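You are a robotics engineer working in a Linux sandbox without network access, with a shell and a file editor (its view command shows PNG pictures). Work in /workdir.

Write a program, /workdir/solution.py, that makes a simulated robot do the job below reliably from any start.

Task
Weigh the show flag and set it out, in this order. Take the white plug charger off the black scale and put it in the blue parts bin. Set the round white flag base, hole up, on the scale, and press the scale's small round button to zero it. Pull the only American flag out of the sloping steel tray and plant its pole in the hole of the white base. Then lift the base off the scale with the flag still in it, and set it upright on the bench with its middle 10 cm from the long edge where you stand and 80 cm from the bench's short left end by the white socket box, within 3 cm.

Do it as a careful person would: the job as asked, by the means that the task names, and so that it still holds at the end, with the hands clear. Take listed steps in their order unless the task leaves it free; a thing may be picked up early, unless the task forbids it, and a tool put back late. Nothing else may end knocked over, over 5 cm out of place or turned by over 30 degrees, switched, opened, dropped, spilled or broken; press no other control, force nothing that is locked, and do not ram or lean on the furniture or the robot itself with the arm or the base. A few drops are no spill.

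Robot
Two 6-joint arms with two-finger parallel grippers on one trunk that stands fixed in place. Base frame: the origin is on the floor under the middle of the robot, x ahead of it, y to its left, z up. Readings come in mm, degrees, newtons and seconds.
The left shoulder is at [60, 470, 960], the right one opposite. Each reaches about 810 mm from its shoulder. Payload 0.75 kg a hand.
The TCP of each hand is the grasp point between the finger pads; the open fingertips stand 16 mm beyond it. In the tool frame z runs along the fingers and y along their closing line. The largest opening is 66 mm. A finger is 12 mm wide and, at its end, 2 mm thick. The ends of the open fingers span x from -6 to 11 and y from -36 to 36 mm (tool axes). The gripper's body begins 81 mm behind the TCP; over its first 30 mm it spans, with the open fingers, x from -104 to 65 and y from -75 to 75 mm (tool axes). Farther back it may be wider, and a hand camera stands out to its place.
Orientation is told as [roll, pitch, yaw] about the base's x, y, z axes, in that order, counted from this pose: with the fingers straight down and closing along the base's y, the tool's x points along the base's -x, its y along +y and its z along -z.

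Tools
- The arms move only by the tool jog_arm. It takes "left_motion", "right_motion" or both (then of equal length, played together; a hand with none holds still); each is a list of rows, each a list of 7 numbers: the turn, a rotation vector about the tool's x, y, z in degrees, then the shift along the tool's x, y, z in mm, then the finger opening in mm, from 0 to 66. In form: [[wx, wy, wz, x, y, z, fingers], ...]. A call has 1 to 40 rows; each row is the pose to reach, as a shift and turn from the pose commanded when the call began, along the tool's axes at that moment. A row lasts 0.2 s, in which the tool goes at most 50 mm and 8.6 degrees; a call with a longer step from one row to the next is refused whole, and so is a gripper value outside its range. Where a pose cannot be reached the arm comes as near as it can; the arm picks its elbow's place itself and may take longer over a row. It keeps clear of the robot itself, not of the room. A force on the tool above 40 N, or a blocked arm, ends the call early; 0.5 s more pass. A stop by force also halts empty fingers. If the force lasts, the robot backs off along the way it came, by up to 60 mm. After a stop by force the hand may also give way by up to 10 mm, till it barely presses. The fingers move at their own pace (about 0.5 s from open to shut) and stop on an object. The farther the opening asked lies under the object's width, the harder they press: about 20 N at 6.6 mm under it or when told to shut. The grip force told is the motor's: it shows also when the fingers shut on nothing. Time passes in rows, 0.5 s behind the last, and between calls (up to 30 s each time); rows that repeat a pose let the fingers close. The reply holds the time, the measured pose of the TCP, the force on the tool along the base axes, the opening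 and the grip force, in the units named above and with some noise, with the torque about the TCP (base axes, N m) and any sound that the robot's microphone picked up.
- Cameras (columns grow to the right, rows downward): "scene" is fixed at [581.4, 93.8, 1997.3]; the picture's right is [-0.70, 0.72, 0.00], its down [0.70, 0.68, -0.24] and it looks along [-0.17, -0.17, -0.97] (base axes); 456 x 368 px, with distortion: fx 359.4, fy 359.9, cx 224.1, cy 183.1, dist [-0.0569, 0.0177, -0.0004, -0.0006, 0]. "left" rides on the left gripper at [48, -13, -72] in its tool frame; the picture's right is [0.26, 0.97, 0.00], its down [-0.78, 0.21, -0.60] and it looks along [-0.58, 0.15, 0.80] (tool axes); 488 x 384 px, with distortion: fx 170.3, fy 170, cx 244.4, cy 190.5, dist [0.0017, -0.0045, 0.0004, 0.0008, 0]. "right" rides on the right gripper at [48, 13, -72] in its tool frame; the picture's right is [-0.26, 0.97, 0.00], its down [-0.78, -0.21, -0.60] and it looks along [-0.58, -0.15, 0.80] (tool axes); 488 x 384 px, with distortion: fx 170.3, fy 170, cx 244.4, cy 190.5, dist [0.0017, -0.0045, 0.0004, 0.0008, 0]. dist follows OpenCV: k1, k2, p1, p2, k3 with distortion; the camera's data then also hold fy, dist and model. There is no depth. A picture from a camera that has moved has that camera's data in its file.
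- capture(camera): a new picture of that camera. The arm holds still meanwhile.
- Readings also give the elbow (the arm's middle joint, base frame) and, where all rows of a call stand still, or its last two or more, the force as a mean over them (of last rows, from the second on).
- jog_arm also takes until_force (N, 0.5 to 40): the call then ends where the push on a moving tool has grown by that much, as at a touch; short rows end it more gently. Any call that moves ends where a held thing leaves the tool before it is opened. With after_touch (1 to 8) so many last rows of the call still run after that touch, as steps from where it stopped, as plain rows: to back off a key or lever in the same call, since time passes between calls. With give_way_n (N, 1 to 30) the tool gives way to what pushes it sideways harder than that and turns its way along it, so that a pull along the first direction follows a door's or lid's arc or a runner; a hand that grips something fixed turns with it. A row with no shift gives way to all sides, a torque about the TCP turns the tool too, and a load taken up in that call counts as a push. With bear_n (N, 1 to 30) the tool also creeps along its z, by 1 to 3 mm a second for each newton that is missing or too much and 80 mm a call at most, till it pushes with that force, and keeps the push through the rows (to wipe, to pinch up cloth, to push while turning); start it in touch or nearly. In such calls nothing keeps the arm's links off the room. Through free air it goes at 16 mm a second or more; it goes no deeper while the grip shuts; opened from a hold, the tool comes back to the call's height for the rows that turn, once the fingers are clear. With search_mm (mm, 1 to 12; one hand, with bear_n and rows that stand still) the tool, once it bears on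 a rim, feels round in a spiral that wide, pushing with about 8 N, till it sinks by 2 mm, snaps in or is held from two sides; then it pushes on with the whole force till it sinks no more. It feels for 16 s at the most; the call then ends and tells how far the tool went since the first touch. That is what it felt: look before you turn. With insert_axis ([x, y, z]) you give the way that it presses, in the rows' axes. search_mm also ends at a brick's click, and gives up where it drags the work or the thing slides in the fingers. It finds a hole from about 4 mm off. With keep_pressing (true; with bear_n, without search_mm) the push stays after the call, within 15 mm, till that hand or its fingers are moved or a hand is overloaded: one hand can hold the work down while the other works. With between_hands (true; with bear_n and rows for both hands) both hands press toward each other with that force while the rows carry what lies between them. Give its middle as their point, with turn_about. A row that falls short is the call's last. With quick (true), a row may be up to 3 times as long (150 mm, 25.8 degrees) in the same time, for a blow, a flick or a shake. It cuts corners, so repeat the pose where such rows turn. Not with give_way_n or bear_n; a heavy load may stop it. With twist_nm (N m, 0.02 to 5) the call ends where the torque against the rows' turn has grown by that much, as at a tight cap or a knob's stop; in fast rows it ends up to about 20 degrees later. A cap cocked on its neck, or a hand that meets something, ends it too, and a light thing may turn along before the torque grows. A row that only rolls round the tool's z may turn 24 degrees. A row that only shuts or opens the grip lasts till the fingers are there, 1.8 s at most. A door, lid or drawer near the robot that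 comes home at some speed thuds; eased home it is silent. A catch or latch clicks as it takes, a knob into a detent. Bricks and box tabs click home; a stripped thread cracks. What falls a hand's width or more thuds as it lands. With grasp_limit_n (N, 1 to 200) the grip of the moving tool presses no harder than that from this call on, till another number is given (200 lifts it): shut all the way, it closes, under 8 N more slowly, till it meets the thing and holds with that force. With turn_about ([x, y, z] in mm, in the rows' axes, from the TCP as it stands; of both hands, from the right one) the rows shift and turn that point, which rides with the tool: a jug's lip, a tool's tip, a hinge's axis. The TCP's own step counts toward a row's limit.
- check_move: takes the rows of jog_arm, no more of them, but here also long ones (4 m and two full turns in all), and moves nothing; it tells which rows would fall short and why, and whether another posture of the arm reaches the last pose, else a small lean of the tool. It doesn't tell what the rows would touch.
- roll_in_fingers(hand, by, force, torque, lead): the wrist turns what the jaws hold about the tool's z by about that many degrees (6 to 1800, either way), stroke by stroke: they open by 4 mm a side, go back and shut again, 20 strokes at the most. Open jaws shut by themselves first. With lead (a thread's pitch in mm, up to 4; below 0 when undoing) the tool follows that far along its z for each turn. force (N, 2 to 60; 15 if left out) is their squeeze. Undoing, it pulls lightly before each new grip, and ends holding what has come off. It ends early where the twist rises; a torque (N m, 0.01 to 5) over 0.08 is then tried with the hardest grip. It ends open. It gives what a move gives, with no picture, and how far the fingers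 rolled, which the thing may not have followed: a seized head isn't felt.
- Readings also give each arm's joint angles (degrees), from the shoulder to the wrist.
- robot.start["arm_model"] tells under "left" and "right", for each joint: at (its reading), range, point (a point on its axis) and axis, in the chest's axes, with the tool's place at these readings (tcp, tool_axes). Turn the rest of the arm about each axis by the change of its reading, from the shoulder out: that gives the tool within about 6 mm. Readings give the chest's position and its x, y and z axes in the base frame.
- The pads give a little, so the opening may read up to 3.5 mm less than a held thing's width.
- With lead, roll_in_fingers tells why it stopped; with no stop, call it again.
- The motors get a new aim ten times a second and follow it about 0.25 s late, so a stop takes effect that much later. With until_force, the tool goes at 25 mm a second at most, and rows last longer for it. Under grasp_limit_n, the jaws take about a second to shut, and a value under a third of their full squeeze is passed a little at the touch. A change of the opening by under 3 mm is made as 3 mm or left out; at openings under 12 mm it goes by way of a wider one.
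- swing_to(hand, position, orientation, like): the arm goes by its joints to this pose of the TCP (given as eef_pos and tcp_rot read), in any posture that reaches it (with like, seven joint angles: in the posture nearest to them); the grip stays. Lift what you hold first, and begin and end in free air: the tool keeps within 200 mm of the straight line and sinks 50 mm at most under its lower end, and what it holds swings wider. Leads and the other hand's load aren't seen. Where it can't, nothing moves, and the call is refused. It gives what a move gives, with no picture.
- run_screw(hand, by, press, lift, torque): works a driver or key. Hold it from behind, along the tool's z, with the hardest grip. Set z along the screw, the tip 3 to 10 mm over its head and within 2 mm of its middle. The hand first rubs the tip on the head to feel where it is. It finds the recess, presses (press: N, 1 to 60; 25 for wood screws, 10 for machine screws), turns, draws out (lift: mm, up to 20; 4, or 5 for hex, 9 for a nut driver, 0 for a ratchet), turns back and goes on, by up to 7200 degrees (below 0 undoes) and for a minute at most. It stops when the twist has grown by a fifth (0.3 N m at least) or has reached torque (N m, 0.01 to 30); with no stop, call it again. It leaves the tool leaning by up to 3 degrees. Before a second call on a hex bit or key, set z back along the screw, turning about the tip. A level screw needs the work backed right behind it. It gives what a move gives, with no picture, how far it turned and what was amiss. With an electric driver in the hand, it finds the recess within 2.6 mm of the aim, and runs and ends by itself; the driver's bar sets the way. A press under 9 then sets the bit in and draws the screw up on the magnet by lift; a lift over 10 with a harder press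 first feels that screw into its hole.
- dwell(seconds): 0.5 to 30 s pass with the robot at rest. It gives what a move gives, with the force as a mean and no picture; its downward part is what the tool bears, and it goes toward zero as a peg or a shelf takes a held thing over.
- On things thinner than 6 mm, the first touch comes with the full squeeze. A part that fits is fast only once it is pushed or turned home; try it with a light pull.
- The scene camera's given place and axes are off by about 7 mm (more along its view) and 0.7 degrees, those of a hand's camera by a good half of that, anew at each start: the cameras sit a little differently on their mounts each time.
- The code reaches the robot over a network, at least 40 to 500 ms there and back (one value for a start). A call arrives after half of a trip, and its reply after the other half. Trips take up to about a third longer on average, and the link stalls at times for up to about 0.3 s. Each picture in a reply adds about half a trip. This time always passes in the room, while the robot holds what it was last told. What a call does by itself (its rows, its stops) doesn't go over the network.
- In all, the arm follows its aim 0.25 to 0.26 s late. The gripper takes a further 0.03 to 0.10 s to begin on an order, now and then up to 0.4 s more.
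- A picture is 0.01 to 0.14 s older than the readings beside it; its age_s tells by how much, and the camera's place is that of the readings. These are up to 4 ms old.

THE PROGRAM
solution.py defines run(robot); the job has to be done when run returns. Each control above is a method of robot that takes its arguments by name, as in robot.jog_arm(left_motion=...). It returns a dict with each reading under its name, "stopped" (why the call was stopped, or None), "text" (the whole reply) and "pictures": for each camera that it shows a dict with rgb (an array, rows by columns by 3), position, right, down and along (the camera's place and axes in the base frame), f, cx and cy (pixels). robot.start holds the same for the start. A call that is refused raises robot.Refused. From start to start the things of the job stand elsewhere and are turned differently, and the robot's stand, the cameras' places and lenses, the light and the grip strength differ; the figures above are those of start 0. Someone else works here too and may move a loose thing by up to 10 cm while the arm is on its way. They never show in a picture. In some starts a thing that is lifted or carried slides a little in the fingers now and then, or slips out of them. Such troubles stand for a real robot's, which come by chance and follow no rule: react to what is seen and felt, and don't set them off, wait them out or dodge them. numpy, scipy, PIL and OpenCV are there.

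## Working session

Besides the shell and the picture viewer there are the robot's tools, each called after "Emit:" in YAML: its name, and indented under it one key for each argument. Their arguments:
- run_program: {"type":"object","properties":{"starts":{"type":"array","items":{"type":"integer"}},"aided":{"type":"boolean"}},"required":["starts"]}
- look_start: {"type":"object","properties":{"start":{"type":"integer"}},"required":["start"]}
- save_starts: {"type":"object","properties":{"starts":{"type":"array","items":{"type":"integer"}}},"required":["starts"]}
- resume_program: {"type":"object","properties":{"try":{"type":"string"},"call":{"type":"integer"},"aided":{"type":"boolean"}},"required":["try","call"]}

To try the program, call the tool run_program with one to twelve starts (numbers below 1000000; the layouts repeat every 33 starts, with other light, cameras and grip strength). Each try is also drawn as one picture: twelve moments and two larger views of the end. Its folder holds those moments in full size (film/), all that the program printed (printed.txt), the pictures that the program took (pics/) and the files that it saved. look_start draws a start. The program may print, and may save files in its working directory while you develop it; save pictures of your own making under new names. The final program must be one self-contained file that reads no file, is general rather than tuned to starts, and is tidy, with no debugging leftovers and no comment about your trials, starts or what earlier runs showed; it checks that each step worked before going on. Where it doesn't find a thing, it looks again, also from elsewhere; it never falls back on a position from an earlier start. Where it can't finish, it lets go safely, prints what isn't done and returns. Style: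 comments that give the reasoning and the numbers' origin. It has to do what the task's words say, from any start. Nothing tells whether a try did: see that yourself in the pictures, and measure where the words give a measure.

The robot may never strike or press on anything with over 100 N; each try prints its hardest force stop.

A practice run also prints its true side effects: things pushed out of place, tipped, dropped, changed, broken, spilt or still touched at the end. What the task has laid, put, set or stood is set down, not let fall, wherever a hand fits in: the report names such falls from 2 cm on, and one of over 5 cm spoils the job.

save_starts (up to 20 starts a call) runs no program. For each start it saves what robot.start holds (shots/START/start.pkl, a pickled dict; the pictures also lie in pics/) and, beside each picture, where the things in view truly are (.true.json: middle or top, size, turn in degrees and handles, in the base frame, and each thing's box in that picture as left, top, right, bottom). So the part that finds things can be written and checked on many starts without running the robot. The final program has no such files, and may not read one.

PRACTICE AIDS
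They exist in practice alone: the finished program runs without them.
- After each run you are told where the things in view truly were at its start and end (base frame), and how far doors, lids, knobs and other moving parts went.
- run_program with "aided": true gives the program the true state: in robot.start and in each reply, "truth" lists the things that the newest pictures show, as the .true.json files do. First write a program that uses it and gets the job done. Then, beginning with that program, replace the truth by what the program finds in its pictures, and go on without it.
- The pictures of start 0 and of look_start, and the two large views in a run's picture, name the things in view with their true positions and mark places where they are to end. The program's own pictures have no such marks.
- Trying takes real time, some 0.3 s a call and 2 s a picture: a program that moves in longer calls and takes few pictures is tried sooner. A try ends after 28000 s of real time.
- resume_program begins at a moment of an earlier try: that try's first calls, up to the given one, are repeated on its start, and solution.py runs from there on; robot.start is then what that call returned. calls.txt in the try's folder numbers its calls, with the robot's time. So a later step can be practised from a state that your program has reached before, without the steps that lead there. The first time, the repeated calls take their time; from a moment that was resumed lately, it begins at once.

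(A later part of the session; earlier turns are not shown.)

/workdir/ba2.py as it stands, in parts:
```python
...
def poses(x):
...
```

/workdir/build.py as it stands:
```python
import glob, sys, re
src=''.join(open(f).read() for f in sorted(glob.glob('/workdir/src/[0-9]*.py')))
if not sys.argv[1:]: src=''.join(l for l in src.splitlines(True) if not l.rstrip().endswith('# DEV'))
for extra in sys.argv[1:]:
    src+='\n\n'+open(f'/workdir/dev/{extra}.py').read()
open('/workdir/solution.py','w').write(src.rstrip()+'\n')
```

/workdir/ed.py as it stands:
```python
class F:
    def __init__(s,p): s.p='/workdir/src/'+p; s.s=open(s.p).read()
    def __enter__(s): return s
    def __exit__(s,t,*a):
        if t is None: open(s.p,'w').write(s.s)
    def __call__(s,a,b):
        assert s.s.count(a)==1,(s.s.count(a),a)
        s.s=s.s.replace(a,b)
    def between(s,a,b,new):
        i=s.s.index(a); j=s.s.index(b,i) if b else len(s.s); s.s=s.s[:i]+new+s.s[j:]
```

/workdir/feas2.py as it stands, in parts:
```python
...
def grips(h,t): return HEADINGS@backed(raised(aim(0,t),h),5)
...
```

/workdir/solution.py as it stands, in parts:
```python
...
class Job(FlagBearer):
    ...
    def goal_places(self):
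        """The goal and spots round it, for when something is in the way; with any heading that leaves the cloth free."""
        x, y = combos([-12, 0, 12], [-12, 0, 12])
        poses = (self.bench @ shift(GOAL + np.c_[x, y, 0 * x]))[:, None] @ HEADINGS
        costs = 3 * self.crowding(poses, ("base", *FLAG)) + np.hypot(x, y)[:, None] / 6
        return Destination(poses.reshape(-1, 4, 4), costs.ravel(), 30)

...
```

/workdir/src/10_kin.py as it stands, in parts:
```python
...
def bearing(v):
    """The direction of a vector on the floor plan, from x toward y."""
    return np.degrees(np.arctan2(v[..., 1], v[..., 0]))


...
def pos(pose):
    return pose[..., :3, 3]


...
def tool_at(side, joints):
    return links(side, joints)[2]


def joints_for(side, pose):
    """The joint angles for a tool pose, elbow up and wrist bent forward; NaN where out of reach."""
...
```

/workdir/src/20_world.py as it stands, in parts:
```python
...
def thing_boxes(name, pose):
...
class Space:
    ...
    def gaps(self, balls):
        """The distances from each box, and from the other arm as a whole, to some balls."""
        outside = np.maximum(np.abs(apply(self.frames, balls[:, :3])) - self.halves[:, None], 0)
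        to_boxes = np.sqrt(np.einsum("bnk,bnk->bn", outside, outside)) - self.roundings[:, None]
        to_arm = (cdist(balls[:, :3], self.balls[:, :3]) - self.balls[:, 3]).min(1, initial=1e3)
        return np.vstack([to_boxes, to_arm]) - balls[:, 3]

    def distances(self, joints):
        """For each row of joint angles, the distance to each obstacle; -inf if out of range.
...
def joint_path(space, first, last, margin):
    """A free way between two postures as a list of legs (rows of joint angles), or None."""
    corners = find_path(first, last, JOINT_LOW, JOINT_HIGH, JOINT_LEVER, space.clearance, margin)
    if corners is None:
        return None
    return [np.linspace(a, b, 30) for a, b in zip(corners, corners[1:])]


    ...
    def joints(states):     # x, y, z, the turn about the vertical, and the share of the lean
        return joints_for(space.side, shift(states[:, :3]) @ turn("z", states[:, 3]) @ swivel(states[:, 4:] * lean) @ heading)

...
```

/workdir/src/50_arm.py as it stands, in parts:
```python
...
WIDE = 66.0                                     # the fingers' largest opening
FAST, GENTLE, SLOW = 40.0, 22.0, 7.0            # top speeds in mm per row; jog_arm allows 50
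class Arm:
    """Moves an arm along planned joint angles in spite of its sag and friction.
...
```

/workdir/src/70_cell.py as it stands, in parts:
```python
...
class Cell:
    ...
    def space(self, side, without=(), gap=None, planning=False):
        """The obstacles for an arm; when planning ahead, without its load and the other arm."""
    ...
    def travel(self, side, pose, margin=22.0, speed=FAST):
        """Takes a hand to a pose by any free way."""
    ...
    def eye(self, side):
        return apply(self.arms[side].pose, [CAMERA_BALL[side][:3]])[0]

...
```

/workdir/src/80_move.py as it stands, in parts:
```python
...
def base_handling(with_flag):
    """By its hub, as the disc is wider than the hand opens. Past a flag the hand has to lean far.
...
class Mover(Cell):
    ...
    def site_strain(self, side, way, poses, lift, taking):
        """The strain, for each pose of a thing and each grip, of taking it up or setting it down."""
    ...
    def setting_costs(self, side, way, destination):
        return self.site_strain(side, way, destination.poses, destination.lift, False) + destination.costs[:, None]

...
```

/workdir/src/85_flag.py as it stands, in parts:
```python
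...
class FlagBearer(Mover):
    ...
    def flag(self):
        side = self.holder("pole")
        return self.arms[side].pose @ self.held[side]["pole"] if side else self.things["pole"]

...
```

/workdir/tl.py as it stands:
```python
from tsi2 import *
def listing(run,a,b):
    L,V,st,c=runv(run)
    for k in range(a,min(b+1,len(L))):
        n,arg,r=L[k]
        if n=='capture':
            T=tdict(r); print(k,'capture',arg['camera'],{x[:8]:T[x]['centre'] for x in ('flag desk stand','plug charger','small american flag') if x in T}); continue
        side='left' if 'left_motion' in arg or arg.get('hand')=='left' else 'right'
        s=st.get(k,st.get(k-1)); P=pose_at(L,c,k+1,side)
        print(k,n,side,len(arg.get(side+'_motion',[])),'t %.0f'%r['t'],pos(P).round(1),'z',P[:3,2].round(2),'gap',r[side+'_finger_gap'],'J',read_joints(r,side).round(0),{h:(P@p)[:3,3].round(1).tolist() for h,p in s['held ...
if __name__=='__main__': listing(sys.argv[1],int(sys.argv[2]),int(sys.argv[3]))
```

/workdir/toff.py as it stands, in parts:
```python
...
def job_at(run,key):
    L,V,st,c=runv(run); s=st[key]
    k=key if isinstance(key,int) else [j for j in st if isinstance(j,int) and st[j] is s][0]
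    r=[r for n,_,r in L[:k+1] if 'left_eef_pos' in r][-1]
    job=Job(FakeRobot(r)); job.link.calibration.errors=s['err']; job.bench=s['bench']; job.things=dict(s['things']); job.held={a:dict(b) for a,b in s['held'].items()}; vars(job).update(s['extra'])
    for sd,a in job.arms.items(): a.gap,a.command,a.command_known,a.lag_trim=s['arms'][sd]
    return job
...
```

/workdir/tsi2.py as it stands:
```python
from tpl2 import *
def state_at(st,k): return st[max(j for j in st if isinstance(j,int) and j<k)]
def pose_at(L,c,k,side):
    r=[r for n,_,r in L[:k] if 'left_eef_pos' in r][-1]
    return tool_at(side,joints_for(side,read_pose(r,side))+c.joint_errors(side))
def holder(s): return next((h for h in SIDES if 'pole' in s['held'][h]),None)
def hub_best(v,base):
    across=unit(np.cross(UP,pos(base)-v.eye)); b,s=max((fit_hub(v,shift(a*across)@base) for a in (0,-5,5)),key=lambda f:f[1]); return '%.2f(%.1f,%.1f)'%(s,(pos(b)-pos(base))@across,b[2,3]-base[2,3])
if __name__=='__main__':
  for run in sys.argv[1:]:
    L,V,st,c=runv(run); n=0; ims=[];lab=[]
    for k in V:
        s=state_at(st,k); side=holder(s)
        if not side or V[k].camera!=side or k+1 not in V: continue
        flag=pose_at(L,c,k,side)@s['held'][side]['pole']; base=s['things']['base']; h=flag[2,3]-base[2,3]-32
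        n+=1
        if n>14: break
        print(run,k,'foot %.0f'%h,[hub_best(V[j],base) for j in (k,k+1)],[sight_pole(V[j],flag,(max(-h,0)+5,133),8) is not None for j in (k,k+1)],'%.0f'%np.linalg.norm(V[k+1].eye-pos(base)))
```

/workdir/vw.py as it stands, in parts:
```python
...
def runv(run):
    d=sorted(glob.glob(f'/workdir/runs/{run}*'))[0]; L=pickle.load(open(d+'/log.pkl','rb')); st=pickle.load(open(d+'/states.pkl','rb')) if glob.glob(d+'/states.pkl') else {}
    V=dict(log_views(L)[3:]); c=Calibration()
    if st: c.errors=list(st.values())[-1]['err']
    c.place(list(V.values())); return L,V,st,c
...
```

Emit:
run_program:
  starts: [0,13,11,16]
  aided: true

```text
start 0: the program ran to its end; ended at 541 s after 224 calls; force stops 0; side effects: none; picture: runs/038_start0/film.png
truly, at the start (base frame, mm): plug charger middle [569.0, 220.0, 820.0], turned 90.0 degrees; parts bin middle [487.0, 383.0, 822.0], turned -86.0 degrees; flag desk stand middle [533.0, 37.0, 806.0], turned 59.0 degrees; kitchen scale pan top [597.0, 200.0, 808.0], turned -90.0 degrees; kitchen scale tare button middle [493.0, 145.0, 809.0], slid to -0.0 (shut 0.0, open 2.0); small american flag middle [539.0, -280.0, 1082.0], turned -57.0 degrees; white stand's hole top [533.0, 37.0, 797.0], turned 59.0 degrees; demo bench top [710.0, 160.0, 790.0], turned 90.0 degrees; flag cloth middle [500.0, -328.0, 1110.0], its own corners [[541.0, -286.0, 1093.0], [463.0, -361.0, 1035.0], [428.0, -297.0, 1094.0], [540.0, -310.0, 1191.0]], 41% lying open; locating pin middle [524.0, -418.0, 951.0], turned 90.0 degrees; locating pin middle [524.0, -434.0, 947.0], turned 90.0 degrees; locating pin middle [524.0, -450.0, 943.0], turned 90.0 degrees; locating pin middle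 [524.0, -466.0, 939.0], turned 90.0 degrees; locating pin middle [524.0, -482.0, 934.0], turned 90.0 degrees; locating pin middle [557.0, -354.0, 968.0], turned 90.0 degrees
truly, at the end (base frame, mm): plug charger middle [488.0, 387.0, 815.0], turned 99.0 degrees; parts bin middle [487.0, 383.0, 822.0], turned -86.0 degrees; flag desk stand middle [437.0, 43.0, 806.0], turned 67.0 degrees; kitchen scale pan top [597.0, 200.0, 808.0], turned -90.0 degrees; kitchen scale tare button middle [493.0, 145.0, 809.0], slid to -0.0 (shut 0.0, open 2.0); small american flag middle [443.0, 46.0, 937.0], turned 50.0 degrees; white stand's hole top [437.0, 43.0, 797.0], turned 67.0 degrees; demo bench top [710.0, 160.0, 790.0], turned 90.0 degrees; locating pin middle [524.0, -450.0, 943.0], turned 90.0 degrees; locating pin middle [557.0, -354.0, 968.0], turned 90.0 degrees; degreaser spray middle [410.0, 750.0, 925.0], turned -70.0 degrees; sponge bowl middle [410.0, 575.0, 815.0], turned 90.0 degrees
truly, parts that move: kitchen scale tare button slides from 0 (shut) to 2 (open) mm: -0 at the start, -0 to 2 on the way, -0 at the end; degreaser spray trigger turns from 0 (shut) to 20 (open) degrees: -0 at the start, -0 to -0 on the way, -0 at the end; turntable plate turns from 0 (shut) to 360 (open) degrees: 0.3 at the start, 0.3 to 0.3 on the way, 0.3 at the end
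== [66] survey
white 1907
== [85] charger_to_bin
   look_for base
Setback: the base has been moved.
== [117] base_to_scale
   [127] heard: click
zero 0.92122686
== [132] zero_scale
 pull -0 pull 3 pull 7 pull 10! pull 13 pull 18 pull 23 pull 27   foot 1 0.4   foot 1 0.3
   sight base [-0.1   1.39] foot [-1.22  1.15] rise 1.6 hi -0.3 dist 237 cross -92  -0.7 -0.0/-4.0>-6.1  -0.5 -0.4/-18.5>-23.7
   deep 1 [array([ 0.44, -0.48, 22.59]), array([-0.7 ,  0.54, 24.09])]
== [200] plant_flag
goal miss [ 4.4  -1.06  0.  ]
== [222] set_out
The job is done.
calls 224 pics 63 cpu 20

start 13: the program ran to its end; ended at 490 s after 255 calls; force stops 0; side effects: none; picture: runs/038_start13/film.png
truly, at the start (base frame, mm): plug charger middle [430.0, -161.0, 820.0], turned 90.0 degrees; parts bin middle [380.0, -31.0, 822.0], turned -90.0 degrees; flag desk stand middle [570.0, -356.0, 806.0], turned 73.0 degrees; kitchen scale pan top [458.0, -181.0, 808.0], turned -90.0 degrees; kitchen scale tare button middle [354.0, -236.0, 809.0], slid to -0.0 (shut 0.0, open 2.0); small american flag middle [490.0, -730.0, 1082.0], turned -57.0 degrees; white stand's hole top [570.0, -356.0, 797.0], turned 73.0 degrees; demo bench top [660.0, -290.0, 790.0], turned 90.0 degrees; degreaser spray trigger middle [347.0, 335.0, 1015.0], turned to -0.0 degrees (shut 0.0, open 20.0); degreaser spray middle [360.0, 300.0, 925.0], turned -70.0 degrees; flag cloth middle [450.0, -777.0, 1110.0], its own corners [[492.0, -736.0, 1093.0], [414.0, -811.0, 1035.0], [378.0, -747.0, 1094.0], [490.0, -760.0, 1191.0]], 41% lying open; lid middle [350.0, 620.0, 818.0], turned 100.0 degrees; flag cloth middle [674.0, 309.0, 968.0], its own corners [[715.0, 323.0, 949.0], [640.0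, 285.0, 889.0], [633.0, 373.0, 940.0], [711.0, 321.0, 1050.0]], 37% lying open
truly, at the end (base frame, mm): plug charger middle [380.0, -26.0, 815.0], turned 98.0 degrees; parts bin middle [380.0, -31.0, 822.0], turned -90.0 degrees; flag desk stand middle [379.0, -401.0, 806.0], turned 54.0 degrees; kitchen scale pan top [458.0, -181.0, 808.0], turned -90.0 degrees; kitchen scale tare button middle [354.0, -236.0, 809.0], slid to -0.0 (shut 0.0, open 2.0); small american flag middle [385.0, -400.0, 937.0], turned 88.0 degrees; white stand's hole top [379.0, -401.0, 797.0], turned 54.0 degrees; demo bench top [660.0, -290.0, 790.0], turned 90.0 degrees; flag cloth middle [435.0, -398.0, 969.0], its own corners [[386.0, -395.0, 949.0], [486.0, -390.0, 896.0], [455.0, -468.0, 939.0], [392.0, -395.0, 1050.0]], 48% lying open; kitchen scale middle [440.0, -181.0, 799.0], turned -90.0 degrees; flag desk stand middle [720.0, -500.0, 806.0], turned 90.0 degrees; locating pin middle [702.0, -307.0, 845.0], turned 90.0 degrees; locating pin middle [702.0, -289.0, 845.0], turned 90.0 degrees; locating pin middle [702.0, -271.0, 845.0], turned 90.0 degrees; locating pin middle [702.0, -253.0, 845.0], turned 90.0 degrees; pin block middle [720.0, -280.0, 803.0], turned 90.0 degrees
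truly, parts that move: kitchen scale tare button slides from 0 (shut) to 2 (open) mm: -0 at the start, -0 to 2 on the way, -0 at the end; degreaser spray trigger turns from 0 (shut) to 20 (open) degrees: -0 at the start, -0 to -0 on the way, -0 at the end; turntable plate turns from 0 (shut) to 360 (open) degrees: 0.3 at the start, 0.3 to 0.3 on the way, 0.3 at the end
== [59] survey
white 2278
== [80] charger_to_bin
== [99] base_to_scale
   [106] heard: click
zero -0.0007913329
zero 0.9234446
== [113] zero_scale
 pull 0 pull 5 pull 11 pull 16 pull 22 pull 29   foot 1 -2.0   foot 1 -0.5
   sight base [ 0.5  -0.09] foot [0.81 0.28] rise 1.0 hi -1.5 dist 238 cross 75  0.2 1.7/-0.6>-0.5
   sight base [ 0.51 -0.19] foot [0.12 0.13] rise -0.5 hi -1.5 dist 238 cross 77  0.7 -0.3/-1.2>-1.2
   sight base [-0.14  0.23] foot [-1.58 -0.13] rise 0.5 hi -1.6 dist 238 cross 77  -0.1 -0.4/-0.4>-0.4
   sight base [ 0.88 -0.63] foot [0.96 0.2 ] rise -0.8 hi -1.2 dist 239 cross 76  0.3 0.7/-1.5>-1.5
   sight base [0.52 0.23] foot [-0.66  0.03] rise 1.0 hi -1.5 dist 239 cross 76  -0.5 -0.6/-0.3>-0.3
   sight base [0.97 0.51] foot [ 0.54 -0.32] rise -0.4 hi -1.6 dist 239 cross 75  -0.1 0.9/-0.6>-0.7
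   sight base [0.44 0.51] foot [0.33 0.27] rise -0.3 hi -1.7 dist 238 cross 76  1.4 0.2/-4.1>-5.3  1.3 0.3/-18.6>-22.7
   deep 1 [array([-1.26, -1.54, 21.89]), array([-1.25, -2.23, 22.77])]
== [223] plant_flag
goal miss [-3.17  0.75  0.  ]
== [245] set_out
Setback: the right arm finds no free way to [ 249. -503. 1213.].
Setback: the right arm finds no free way to [ 249. -503. 1213.].
Setback: the right arm finds no free way to [ 249. -503. 1213.].
Setback: the right arm finds no free way to [ 249. -503. 1213.].
Setback: the right arm finds no free way to [ 249. -503. 1213.].
Setback: the right arm finds no free way to [ 249. -503. 1213.].
Not done: letting go and taking the hands clear.
calls 255 pics 69 cpu 51

start 11: the program ran to its end; ended at 478 s after 229 calls; force stops 0; side effects: flag cloth is still touched; picture: runs/038_start11/film.png
truly, at the start (base frame, mm): plug charger middle [464.0, -230.0, 820.0], turned 90.0 degrees; parts bin middle [388.0, -75.0, 822.0], turned -98.0 degrees; flag desk stand middle [454.0, -398.0, 806.0], turned -24.0 degrees; kitchen scale pan top [492.0, -250.0, 808.0], turned -90.0 degrees; kitchen scale tare button middle [388.0, -305.0, 809.0], slid to -0.0 (shut 0.0, open 2.0); small american flag middle [490.0, -730.0, 1082.0], turned -57.0 degrees; white stand's hole top [454.0, -398.0, 797.0], turned -24.0 degrees; demo bench top [660.0, -290.0, 790.0], turned 90.0 degrees; degreaser spray trigger middle [347.0, 335.0, 1015.0], turned to -0.0 degrees (shut 0.0, open 20.0); degreaser spray middle [360.0, 300.0, 925.0], turned -70.0 degrees; lid middle [350.0, 620.0, 818.0], turned 100.0 degrees; flag cloth middle [674.0, 309.0, 968.0], its own corners [[715.0, 323.0, 949.0], [640.0, 285.0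, 889.0], [633.0, 373.0, 940.0], [711.0, 321.0, 1050.0]], 37% lying open
truly, at the end (base frame, mm): plug charger middle [388.0, -72.0, 815.0], turned 94.0 degrees; parts bin middle [388.0, -75.0, 822.0], turned -98.0 degrees; flag desk stand middle [380.0, -402.0, 806.0], turned -37.0 degrees; kitchen scale pan top [492.0, -250.0, 808.0], turned -90.0 degrees; kitchen scale tare button middle [388.0, -305.0, 809.0], slid to -0.0 (shut 0.0, open 2.0); small american flag middle [386.0, -401.0, 937.0], turned 59.0 degrees; white stand's hole top [380.0, -402.0, 797.0], turned -37.0 degrees; demo bench top [660.0, -290.0, 790.0], turned 90.0 degrees; flag cloth middle [451.0, -413.0, 980.0], its own corners [[389.0, -398.0, 949.0], [510.0, -421.0, 912.0], [497.0, -485.0, 983.0], [394.0, -397.0, 1050.0]], 47% lying open; kitchen scale middle [474.0, -250.0, 799.0], turned -90.0 degrees; flag desk stand middle [720.0, -500.0, 806.0], turned 90.0 degrees; locating pin middle [702.0, -307.0, 845.0], turned 90.0 degrees; locating pin middle [702.0, -289.0, 845.0], turned 90.0 degrees; locating pin middle [702.0, -271.0, 845.0], turned 90.0 degrees; locating pin middle [702.0, -253.0, 845.0], turned 90.0 degrees; washer middle [413.0, -105.0, 795.0], turned -7.0 degrees
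truly, parts that move: kitchen scale tare button slides from 0 (shut) to 2 (open) mm: -0 at the start, -0 to 2 on the way, -0 at the end; degreaser spray trigger turns from 0 (shut) to 20 (open) degrees: -0 at the start, -0 to -0 on the way, -0 at the end; turntable plate turns from 0 (shut) to 360 (open) degrees: 0.3 at the start, 0.3 to 0.3 on the way, 0.3 at the end
== [60] survey
white 2130
== [85] charger_to_bin
Setback: the fingers shut to 11 mm, not on the base.
   look_for base
== [122] base_to_scale
   [129] heard: click
zero 0.0968935
zero 0.94484705
== [136] zero_scale
 pull -0 pull 6 pull 14 pull 20 pull 27   foot 1 0.4   foot 1 -2.1
   sight base [0.38 0.67] foot [-0.26  0.  ] rise 0.2 hi 0.3 dist 290 cross 64  0.1 0.2/-1.4>-1.6
   sight base [2.35 0.96] foot [-0.92  0.08] rise 0.6 hi 0.4 dist 290 cross 64  0.5 -0.9/-2.1>-5.3  1.1 -0.2/-21.2>-25.1
   deep 1 [array([ 0.23,  0.91, 23.97]), array([ 0.78, -0.57, 24.67])]
== [197] plant_flag
goal miss [-3.41  1.46  0.  ]
== [219] set_out
Setback: the right arm finds no free way to [ 249. -503. 1213.].
Setback: the right arm finds no free way to [ 249. -503. 1213.].
Setback: the right arm finds no free way to [ 249. -503. 1213.].
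Setback: the right arm finds no free way to [ 249. -503. 1213.].
Setback: the right arm finds no free way to [ 249. -503. 1213.].
Setback: the right arm finds no free way to [ 249. -503. 1213.].
Not done: letting go and taking the hands clear.
calls 229 pics 64 cpu 52

start 16: the program ran to its end; ended at 574 s after 221 calls; force stops 0; side effects: none; picture: runs/038_start16/film.png
truly, at the start (base frame, mm): plug charger middle [576.0, 120.0, 820.0], turned 90.0 degrees; parts bin middle [535.0, 266.0, 822.0], turned 90.0 degrees; flag desk stand middle [556.0, -134.0, 806.0], turned -137.0 degrees; kitchen scale pan top [604.0, 100.0, 808.0], turned -90.0 degrees; kitchen scale tare button middle [500.0, 45.0, 809.0], slid to -0.0 (shut 0.0, open 2.0); small american flag middle [539.0, -380.0, 1082.0], turned -57.0 degrees; white stand's hole top [556.0, -134.0, 797.0], turned -137.0 degrees; demo bench top [710.0, 60.0, 790.0], turned 90.0 degrees; degreaser spray middle [410.0, 650.0, 925.0], turned -70.0 degrees; flag cloth middle [500.0, -427.0, 1110.0], its own corners [[542.0, -386.0, 1093.0], [463.0, -461.0, 1035.0], [428.0, -397.0, 1094.0], [540.0, -410.0, 1191.0]], 41% lying open; sponge bowl middle [410.0, 475.0, 815.0], turned 90.0 degrees
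truly, at the end (base frame, mm): plug charger middle [534.0, 278.0, 809.0], turned 96.0 degrees; parts bin middle [535.0, 266.0, 822.0], turned 90.0 degrees; flag desk stand middle [436.0, -56.0, 806.0], turned -100.0 degrees; kitchen scale pan top [604.0, 100.0, 808.0], turned -90.0 degrees; kitchen scale tare button middle [500.0, 45.0, 809.0], slid to -0.0 (shut 0.0, open 2.0); small american flag middle [439.0, -61.0, 937.0], turned 63.0 degrees; white stand's hole top [436.0, -56.0, 797.0], turned -100.0 degrees; demo bench top [710.0, 60.0, 790.0], turned 90.0 degrees; sponge bowl middle [410.0, 475.0, 815.0], turned 90.0 degrees
truly, parts that move: kitchen scale tare button slides from 0 (shut) to 2 (open) mm: -0 at the start, -0 to 2 on the way, -0 at the end; degreaser spray trigger turns from 0 (shut) to 20 (open) degrees: -0 at the start, -0 to -0 on the way, -0 at the end; turntable plate turns from 0 (shut) to 360 (open) degrees: 0.3 at the start, 0.3 to 0.3 on the way, 0.3 at the end
== [62] survey
white 1900
== [81] charger_to_bin
== [121] base_to_scale
   [129] heard: click
zero 0.9203528
== [134] zero_scale
 pull 0 pull 6 pull 12 pull 19 pull 25   foot 1 -3.2   foot 1 0.4
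   sight base [1.26 0.67] foot [0.03 0.38] rise -0.4 hi 0.2 dist 157 cross -89  -0.2 0.6/-3.2>-5.3  -0.3 0.3/-21.4>-23.7
   deep 0 [array([-0.12,  0.39, 23.99]), array([ 0.04, -0.36, 24.72])]
== [197] plant_flag
goal miss [-0.24  1.08  0.  ]
== [219] set_out
The job is done.
calls 221 pics 61 cpu 20
```

```bash
cd /workdir; export OMP_NUM_THREADS=1; python tl.py 038_start11 208 229 | cut -c1-200;  python tl.py 038_start13 238 247 | cut -c1-200; cat > tpk.py <<'EOF'
from toff import *
names=['bench','legs','face','tip1','tip2','tray3','lip','pins','backrow','needles','bottle','bowl','turntable','plate']
def labels(job,without=()): return names+sum([[n]*len(thing_boxes(n,np.eye(4))) for n in job.things if n not in without],[])+['other','shoulder']
if __name__=='__main__':
  for run,key in (('038_start11',219),('038_start13',245)):
    job=job_at(run,key); a=job.arms['right']; sp=job.space('right'); nm=labels(job)
    d=sp.distances(a.joints); print(a.joints.round(),[(nm[i],d[i].round(1)) for i in np.argsort(d)[:5]])
    g=np.array([-10,-38,95,0,100,0.]); d=sp.distances(g); print(g,[(nm[i],d[i].round(1)) for i in np.argsort(d)[:5]])
    print('left',job.arms['left'].joints.round())
EOF
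python tpk.py
```

```text
208 capture scene {'flag des': [494.0, -248.0, 824.0], 'plug cha': [388.0, -72.0, 815.0], 'small am': [500.0, -246.0, 955.0]}
209 jog_arm right 6 t 424 [ 500.5 -273.7  851.2] z [-0.49  0.69 -0.54] gap 66.0 J [   7.   52.   65.   47.   94. -124.] {}
210 jog_arm right 6 t 426 [ 488.3 -255.9  835.5] z [-0.48  0.69 -0.54] gap 66.0 J [   9.   52.   69.   48.   90. -125.] {}
211 jog_arm right 1 t 427 [ 488.2 -255.   836.7] z [-0.49  0.69 -0.53] gap 17.6 J [   9.   52.   69.   48.   90. -126.] {'base': [486.8, -254.0, 808.0], 'pole': [486.8, -254.0, 815.0]}
212 jog_arm right 7 t 429 [ 488.7 -254.8  864.1] z [-0.49  0.69 -0.53] gap 17.6 J [   9.   49.   69.   48.   92. -123.] {'base': [487.3, -253.9, 835.4], 'pole': [487.3, -253.9, 842.4]}
213 capture right {'flag des': [493.0, -247.0, 852.0], 'plug cha': [388.0, -72.0, 815.0], 'small am': [495.0, -250.0, 983.0]}
214 jog_arm right 35 t 437 [ 377.7 -410.4  848.6] z [-0.65  0.54 -0.54] gap 17.6 J [  -5.   38.   95.   27.   95. -151.] {'base': [376.2, -410.0, 819.9], 'pole': [376.2, -410.0, 826.9]}
215 jog_arm right 5 t 438 [ 376.9 -408.7  830.7] z [-0.65  0.54 -0.53] gap 17.6 J [  -5.   40.   95.   27.   94. -152.] {'base': [375.2, -408.1, 802.1], 'pole': [375.2, -408.1, 809.1]}
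216 jog_arm right 4 t 440 [ 377.1 -408.3  817.5] z [-0.65  0.55 -0.53] gap 17.6 J [  -5.   42.   95.   27.   92. -153.] {'base': [375.5, -407.6, 788.9], 'pole': [375.5, -407.6, 795.9]}
217 jog_arm right 1 t 441 [ 377.9 -408.3  816.4] z [-0.65  0.54 -0.53] gap 55.4 J [  -5.   42.   95.   27.   92. -153.] {}
218 jog_arm right 13 t 444 [ 412.6 -439.9  845.9] z [-0.65  0.54 -0.53] gap 55.4 J [  -8.   44.   84.   25.  102. -151.] {}
219 capture right {'flag des': [380.0, -402.0, 806.0], 'plug cha': [388.0, -72.0, 815.0], 'small am': [386.0, -401.0, 937.0]}
220 jog_arm left 1 t 450 [ 242.9  503.3 1214.7] z [ 0.4   0.07 -0.92] gap 66.0 J [ 11. -39.  95.  -1.  99.   2.] {}
221 jog_arm right 1 t 451 [ 413.  -440.5  846.1] z [-0.65  0.54 -0.54] gap 66.0 J [  -8.   44.   83.   25.  102. -150.] {}
222 jog_arm left 1 t 456 [ 242.8  503.3 1214.8] z [ 0.4   0.07 -0.91] gap 66.0 J [ 11. -39.  95.  -1.  99.   2.] {}
223 jog_arm right 1 t 457 [ 412.8 -440.8  845.7] z [-0.65  0.54 -0.54] gap 66.0 J [  -8.   44.   84.   25.  102. -150.] {}
224 jog_arm left 1 t 463 [ 242.7  503.3 1214.9] z [ 0.4   0.07 -0.91] gap 66.0 J [ 11. -39.  95.  -1.  99.   2.] {}
225 jog_arm right 1 t 464 [ 413.  -441.1  845.2] z [-0.65  0.54 -0.54] gap 66.0 J [  -8.   44.   83.   25.  102. -150.] {}
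226 jog_arm left 1 t 470 [ 242.7  503.3 1214.9] z [ 0.4   0.07 -0.91] gap 66.0 J [ 11. -39.  95.  -1.  99.   2.] {}
227 jog_arm right 1 t 471 [ 413.1 -441.3  844.9] z [-0.65  0.54 -0.54] gap 66.0 J [  -8.   44.   83.   25.  102. -150.] {}
228 jog_arm left 1 t 477 [ 242.6  503.3 1215. ] z [ 0.4   0.08 -0.91] gap 66.0 J [ 11. -39.  95.  -1.  99.   2.] {}
229 jog_arm right 1 t 478 [ 413.  -441.4  844.7] z [-0.65  0.54 -0.54] gap 66.0 J [  -8.   44.   83.   25.  102. -150.] {}
238 capture right {'flag des': [458.0, -175.0, 852.0], 'plug cha': [380.0, -26.0, 815.0], 'small am': [465.0, -175.0, 983.0]}
239 jog_arm right 40 t 447 [ 380.8 -405.   849.4] z [-0.65  0.53 -0.54] gap 17.8 J [  -5.   38.   95.   28.   96. -155.] {'base': [378.3, -403.3, 821.4], 'pole': [378.4, -403.3, 828.4]}
240 jog_arm right 3 t 448 [ 379.9 -408.1  848.9] z [-0.65  0.53 -0.54] gap 17.5 J [  -5.   38.   95.   28.   97. -156.] {'base': [377.5, -406.4, 820.9], 'pole': [377.5, -406.4, 827.9]}
241 jog_arm right 5 t 450 [ 381.7 -407.9  829.7] z [-0.65  0.54 -0.54] gap 17.5 J [  -6.   40.   95.   28.   94. -156.] {'base': [379.4, -406.3, 801.7], 'pole': [379.4, -406.2, 808.7]}
242 jog_arm right 4 t 451 [ 380.3 -407.3  817.8] z [-0.65  0.54 -0.54] gap 17.5 J [  -6.   42.   95.   28.   93. -157.] {'base': [377.9, -405.5, 789.8], 'pole': [378.0, -405.5, 796.8]}
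243 jog_arm right 1 t 452 [ 381.  -407.4  817. ] z [-0.65  0.54 -0.54] gap 55.6 J [  -6.   42.   94.   28.   93. -158.] {}
244 jog_arm right 13 t 455 [ 415.8 -437.6  846. ] z [-0.65  0.54 -0.54] gap 55.6 J [  -8.   44.   83.   26.  103. -155.] {}
245 capture right {'flag des': [379.0, -401.0, 806.0], 'plug cha': [380.0, -26.0, 815.0], 'small am': [385.0, -400.0, 937.0]}
246 jog_arm left 1 t 461 [ 243.   503.8 1214.7] z [ 0.39  0.07 -0.92] gap 66.1 J [ 11. -39.  95.  -0.  99.   2.] {}
247 jog_arm right 1 t 463 [ 416.4 -438.3  846.1] z [-0.65  0.54 -0.54] gap 65.5 J [  -9.   44.   83.   26.  103. -155.] {}
[  -9.   44.   84.   26.  105. -155.] [('cloth', np.float64(10.0)), ('tip1', np.float64(21.6)), ('cloth', np.float64(25.5)), ('base', np.float64(36.0)), ('base', np.float64(38.0))]
[-10. -38.  95.   0. 100.   0.] [('shoulder', np.float64(53.8)), ('plate', np.float64(70.0)), ('tip2', np.float64(165.3)), ('tray3', np.float64(166.7)), ('pole', np.float64(178.7))]
left [ 10. -39.  95.   0. 100.  -0.]
[  -9.   44.   83.   26.  105. -155.] [('cloth', np.float64(10.0)), ('tip1', np.float64(21.8)), ('cloth', np.float64(25.4)), ('base', np.float64(37.4)), ('base', np.float64(39.0))]
[-10. -38.  95.   0. 100.   0.] [('shoulder', np.float64(53.8)), ('plate', np.float64(70.0)), ('tip2', np.float64(166.1)), ('tray3', np.float64(167.5)), ('pole', np.float64(181.0))]
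left [ 10. -39.  95.   0. 100.   0.]
```

View /workdir/runs/038_start11/film.png

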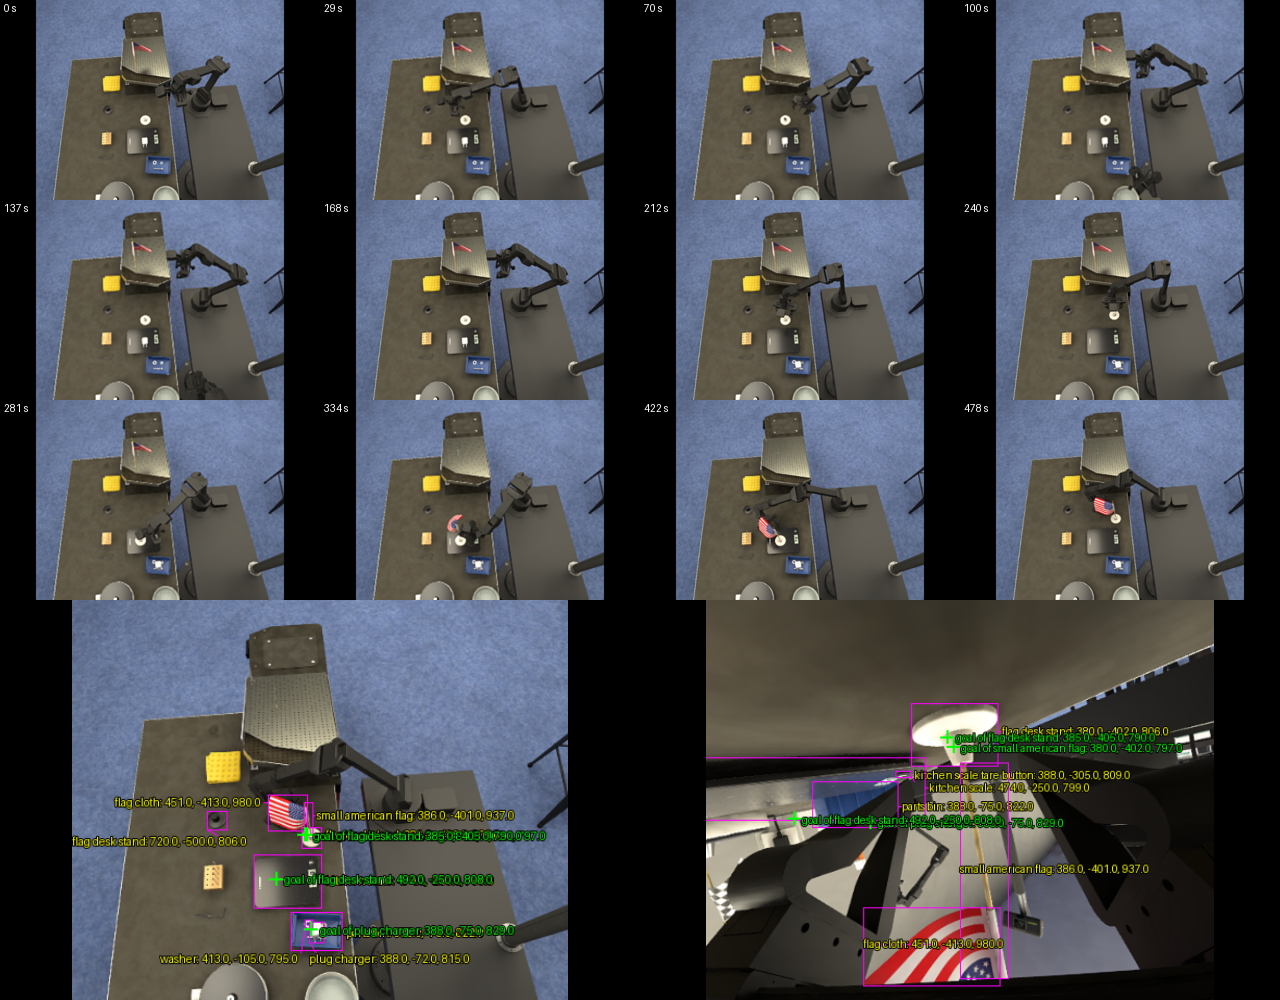

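```bash
cd /workdir; export OMP_NUM_THREADS=1; cat > tpk2.py <<'EOF'
from tpk import *
for run,key in (('038_start11',197),('038_start13',223)):
    job=job_at(run,key); way=base_handling(True); dest=job.goal_places()
    print(run,'flag heading',bearing(job.flag[:3,0]),'base',pos(job.things['base']),bearing(job.things['base'][:3,0]))
    guises=job.things['base']@way.guises
    for side in ('right',):
        c=job.site_strain(side,way,guises,30,True)
        sp=job.space(side,way.names[:2],WIDE,True); sp.floors[:]=-np.inf
        az=bearing(guises[:,:3,0])
        for k in np.argsort(az)[::2]:
            if np.isfinite(c[k]).any():
                d=sp.distances(joints_for(side,guises[k]@way.grips[0]))
                print(' take az %.0f'%az[k],c[k].round(1),'cloth',d[-4:-2].round())
        cs=job.setting_costs(side,way,dest).reshape(9,72,2).min(0); az=bearing(dest.poses[:72,:3,0])
        print(' set',' '.join('%.0f:%.1f'%(az[k],cs[k].min()) for k in np.argsort(az)[::2] if np.isfinite(cs[k]).any()))
EOF
python tpk2.py
```

```text
038_start11 flag heading -65.40732612890797 base [ 484.67 -249.37  808.  ] 0.0
 take az -35 [1.2 2.1] cloth [24. 56.]
 take az -25 [1.1 1.9] cloth [23. 50.]
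 take az -15 [1.2 1.8] cloth [21. 44.]
 take az -5 [1.3 1.9] cloth [20. 38.]
 take az 5 [1.7 2.3] cloth [18. 30.]
 take az 15 [2.3 inf] cloth [16. 22.]
 take az 45 [2.4 2.9] cloth [ 8. -4.]
 take az 55 [2.  2.6] cloth [  3. -13.]
 take az 65 [1.8 2.5] cloth [ -4. -22.]
 take az 75 [1.6 2.2] cloth [-10. -30.]
 take az 85 [1.5 2. ] cloth [-17. -34.]
 take az 95 [1.4 1.9] cloth [-22. -39.]
 take az 105 [1.4 1.9] cloth [-23. -43.]
 take az 115 [1.5 2. ] cloth [-22. -43.]
 take az 125 [1.5 2.1] cloth [-23. -43.]
 take az 135 [1.7 inf] cloth [-21. -38.]
 set -145:2.1 -135:3.9 -65:4.1 -55:1.9 -45:2.0 -35:2.1 -25:5.6 135:1.9 145:1.6 155:1.7 165:1.8
038_start13 flag heading -54.380826503914854 base [ 456.52 -176.62  808.  ] 0.0
 take az -25 [1.5 inf] cloth [24. 56.]
 take az -15 [1.2 1.9] cloth [23. 51.]
 take az -5 [1.2 1.8] cloth [22. 45.]
 take az 5 [1.4 1.9] cloth [20. 38.]
 take az 15 [1.7 2.3] cloth [18. 31.]
 take az 25 [2.4 inf] cloth [16. 23.]
 take az 45 [ 3. inf] cloth [12.  6.]
 take az 55 [2.4 2.8] cloth [ 9. -3.]
 take az 65 [2.  2.6] cloth [  4. -12.]
 take az 75 [1.7 2.4] cloth [ -3. -21.]
 take az 85 [1.6 2.1] cloth [-10. -29.]
 take az 95 [1.5 2. ] cloth [-16. -34.]
 take az 105 [1.4 1.9] cloth [-21. -38.]
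 take az 115 [1.5 2. ] cloth [-23. -43.]
 take az 125 [1.5 2.1] cloth [-22. -43.]
 take az 135 [1.6 2.2] cloth [-23. -43.]
 set -145:1.5 -135:1.4 -125:1.4 -115:1.4 -105:1.5 -95:1.7 -85:1.7 -75:1.7 -65:1.5 -55:1.4 -45:1.4 -35:1.4 -25:3.5 135:1.5 145:1.1 155:1.2 165:1.3
```

```bash
cd /workdir; export OMP_NUM_THREADS=1; cat > /tmp/e5.py <<'EOF'
import sys; sys.path.insert(0,'/workdir')
from ed import F
with F('20_world.py') as r:
    r('''    A soft one never counts as nearer than 10 mm: it is avoided, but brushed if there is no other way.
''','''    A soft one always leaves a clearance of 10 mm: it is avoided, but brushed if there is no other way.
''')
    r('''            apart = self.gaps(balls.reshape(-1, 4)).reshape(-1, *balls.shape[:2]).min(2).T
            result[part, :-1] = np.maximum(apart, [*self.floors, -np.inf])
''','''            result[part, :-1] = self.gaps(balls.reshape(-1, 4)).reshape(-1, *balls.shape[:2]).min(2).T
''')
    r('''        self.frames, self.halves, self.roundings, self.floors = (np.array(part) for part in zip(*boxes))
''','''        self.frames, self.halves, self.roundings, floors = (np.array(part) for part in zip(*boxes))
        self.floors = np.r_[floors, -np.inf, -np.inf]
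''')
    r("        return self.distances(joints).min(-1)\n","        return np.maximum(self.distances(joints), self.floors).min(-1)\n")
    r("        free = apart.min(-1) >= least\n","        free = np.maximum(apart, self.floors).min(-1) >= least\n")
    r('''        return np.where(free, np.exp(-np.maximum(apart, 0) / 10).sum(-1) + posture, np.inf)
''','''        nearness = np.where(apart > 0, np.exp(-np.abs(apart) / 10), 1 - apart / 15)
        return np.where(free, nearness.sum(-1) + posture, np.inf)
''')
with F('70_cell.py') as r:
    r('''    def travel(self, side, pose, margin=22.0, speed=FAST):
        """Takes a hand to a pose by any free way."""''','''    def travel(self, side, pose, margins=(22, 15, 9), speed=FAST):
        """Takes a hand to a pose by any free way, with the widest margin that leaves one."""''')
    r('''        for room in (margin, 0.7 * margin, 0.4 * margin):
            legs = joint_path(self.space(side), start, goal, room)''','''        for margin in margins:
            legs = joint_path(self.space(side), start, goal, margin)''')
    r("speed if room == margin else GENTLE","speed if margin == margins[0] else GENTLE")
    r("tool_at(side, joints), margin=35)","tool_at(side, joints), (35, 24, 14, 8))")
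    r("self.travel(side, pose, 25)","self.travel(side, pose, (25, 17, 9))")
with F('90_job.py') as r:
    r("self.travel(side, pose, 50)","self.travel(side, pose, (50, 35, 20))")
EOF
python /tmp/e5.py; python build.py state log; sed -i 's/; sp.floors\[:\]=-np.inf//' tpk2.py; python tpk2.py | grep -v "take az [4-9]5"
cat > tsl2.py <<'EOF'
from tsi2 import *
for run in sys.argv[1:]:
    L,V,st,c=runv(run); print(run); t0=None
    for k,(n,a,r) in enumerate(L):
        s=st.get(k,st.get(k-1))
        if not s or n=='capture' or a is None: continue
        side='left' if 'left_motion' in a or a.get('hand')=='left' else 'right'
        h=s['held'][side]
        if h and ('base' in h or 'charger' in h) or r.get('stopped'):
            m=a.get(side+'_motion',[[0]])
            print('  ',k,side[0],list(h)[:2],'t %.1f'%r['t'],'rows',len(m),'ord %.0f'%m[-1][-1],'gap',r[side+'_finger_gap'],'F',r[side+'_gripper_force'],np.round(r[side+'_eef_pos']),(r.get('stopped') or '')[:50])
EOF
python tsl2.py 024_start0 038_start0 | cut -c1-150
```

```text
038_start11 flag heading -65.40732612890797 base [ 484.67 -249.37  808.  ] 0.0
 take az -35 [1.2 2.1] cloth [24. 56.]
 take az -25 [1.1 1.9] cloth [23. 50.]
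 take az -15 [1.2 1.8] cloth [21. 44.]
 take az -5 [1.3 1.9] cloth [20. 38.]
 take az 5 [1.7 2.3] cloth [18. 30.]
 take az 15 [2.3 inf] cloth [16. 22.]
 take az 105 [7.2 7.1] cloth [-23. -43.]
 take az 115 [7.2 7.2] cloth [-22. -43.]
 take az 125 [7.3 7.4] cloth [-23. -43.]
 take az 135 [6.9 inf] cloth [-21. -38.]
 set -145:2.1 -135:3.9 -65:4.1 -55:1.9 -45:2.0 -35:2.1 -25:5.6 135:1.9 145:1.6 155:1.7 165:1.8
038_start13 flag heading -54.380826503914854 base [ 456.52 -176.62  808.  ] 0.0
 take az -25 [1.5 inf] cloth [24. 56.]
 take az -15 [1.2 1.9] cloth [23. 51.]
 take az -5 [1.2 1.8] cloth [22. 45.]
 take az 5 [1.4 1.9] cloth [20. 38.]
 take az 15 [1.7 2.3] cloth [18. 31.]
 take az 25 [2.4 inf] cloth [16. 23.]
 take az 105 [6.6 7. ] cloth [-21. -38.]
 take az 115 [7.2 7.3] cloth [-23. -43.]
 take az 125 [7.2 7.3] cloth [-22. -43.]
 take az 135 [7.3 7.4] cloth [-23. -43.]
 set -145:1.5 -135:1.4 -125:1.4 -115:1.4 -105:1.5 -95:1.7 -85:1.7 -75:1.7 -65:1.5 -55:1.4 -45:1.4 -35:1.4 -25:3.5 135:1.5 145:1.1 155:1.2 165:1.3
024_start0
   74 l ['charger'] t 223.7 rows 1 ord 0 gap 35.1 F 20.1 [567. 210. 828.] 
   75 l ['charger'] t 226.4 rows 10 ord 0 gap 35.1 F 19.8 [567. 209. 854.] 
   76 l ['charger'] t 230.0 rows 14 ord 0 gap 35.1 F 20.5 [ 649.  265. 1060.] 
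   77 l ['charger'] t 233.3 rows 13 ord 0 gap 35.1 F 19.6 [483. 382. 893.] 
   80 l ['charger'] t 237.0 rows 12 ord 0 gap 35.1 F 20.1 [487. 383. 844.] 
   81 l ['charger'] t 238.1 rows 2 ord 0 gap 35.1 F 20.2 [488. 383. 844.] 
   82 l ['charger'] t 239.2 rows 2 ord 0 gap 35.1 F 20.0 [486. 383. 840.] 
   83 l ['charger'] t 240.5 rows 3 ord 0 gap 35.1 F 19.9 [487. 383. 829.] 
   95 l ['base'] t 262.9 rows 1 ord 0 gap 24.2 F 19.8 [534.  44. 827.] 
   96 l ['base'] t 265.0 rows 7 ord 0 gap 24.2 F 20.3 [534.  43. 853.] 
   97 l [] t 268.7 rows 13 ord 0 gap 0.0 F 14.8 [598. 206. 876.] stopped in row 13 (left hand): the held thing left
   114 l ['base'] t 302.8 rows 1 ord 0 gap 17.4 F 19.5 [574. 173. 837.] 
   115 l ['base'] t 304.9 rows 7 ord 0 gap 17.4 F 20.1 [572. 174. 859.] 
   116 l ['base'] t 306.7 rows 5 ord 0 gap 17.4 F 19.9 [590. 201. 862.] 
   119 l ['base'] t 308.6 rows 3 ord 0 gap 17.4 F 20.4 [589. 201. 852.] 
   120 l ['base'] t 309.7 rows 2 ord 0 gap 17.4 F 19.7 [589. 200. 850.] 
   121 l ['base'] t 311.2 rows 4 ord 0 gap 17.4 F 19.7 [590. 200. 838.] 
   233 l ['base', 'pole'] t 535.5 rows 1 ord 0 gap 17.9 F 20.2 [605. 213. 846.] 
   234 l ['base', 'pole'] t 537.5 rows 7 ord 0 gap 17.9 F 20.1 [605. 214. 870.] 
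   235 l ['base', 'pole'] t 541.7 rows 17 ord 0 gap 17.9 F 19.7 [446.  56. 853.] 
   236 l ['base', 'pole'] t 543.2 rows 4 ord 0 gap 17.9 F 20.1 [447.  55. 837.] 
   237 l ['base', 'pole'] t 544.7 rows 4 ord 0 gap 17.9 F 20.0 [448.  56. 826.] 
038_start0
   74 l ['charger'] t 219.8 rows 1 ord 25 gap 35.1 F 19.9 [567. 211. 829.] 
   75 l ['charger'] t 222.5 rows 10 ord 25 gap 35.1 F 20.3 [567. 212. 855.] 
   76 l ['charger'] t 225.3 rows 10 ord 25 gap 35.1 F 19.4 [591. 274. 900.] 
   77 l ['charger'] t 229.2 rows 16 ord 25 gap 35.1 F 19.9 [485. 382. 894.] 
   80 l ['charger'] t 232.9 rows 12 ord 25 gap 35.1 F 19.9 [486. 385. 844.] 
   81 l ['charger'] t 234.4 rows 4 ord 25 gap 35.1 F 19.1 [487. 384. 830.] 
   105 l ['base'] t 275.4 rows 1 ord 11 gap 17.4 F 20.1 [479.  48. 824.] 
   106 l ['base'] t 277.5 rows 7 ord 11 gap 17.4 F 19.6 [476.  48. 847.] 
   108 l ['base'] t 280.6 rows 10 ord 11 gap 17.4 F 20.2 [566.  98. 873.] 
   109 l ['base'] t 284.5 rows 16 ord 11 gap 17.4 F 19.8 [600. 200. 867.] 
   112 l ['base'] t 286.6 rows 4 ord 11 gap 17.4 F 19.7 [602. 202. 855.] 
   113 l ['base'] t 287.8 rows 2 ord 11 gap 17.4 F 19.9 [599. 203. 852.] 
   114 l ['base'] t 289.1 rows 3 ord 11 gap 17.4 F 20.0 [602. 201. 843.] 
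   213 l ['base', 'pole'] t 511.9 rows 1 ord 11 gap 24.2 F 19.7 [589. 211. 828.] 
   214 l ['base', 'pole'] t 514.0 rows 7 ord 11 gap 24.2 F 20.3 [586. 212. 851.] 
   216 l ['base', 'pole'] t 519.7 rows 22 ord 11 gap 24.2 F 19.9 [478. 152. 846.] 
   217 l ['base', 'pole'] t 524.4 rows 20 ord 11 gap 24.2 F 19.9 [428.  55. 836.] 
   218 l ['base', 'pole'] t 525.9 rows 4 ord 11 gap 24.2 F 19.9 [429.  54. 820.] 
   219 l ['base', 'pole'] t 527.2 rows 3 ord 11 gap 24.2 F 20.4 [430.  53. 811.] 
```

```bash
cd /workdir; cat > dev/t16.py <<'EOF'
_fing = Arm.fingers
def _fing2(self, gap, **o): _fing(self, 0 if gap in (11, 25) else gap, **o)
Arm.fingers = _fing2
EOF
python build.py state t16 log
```

```text
(no output)
```

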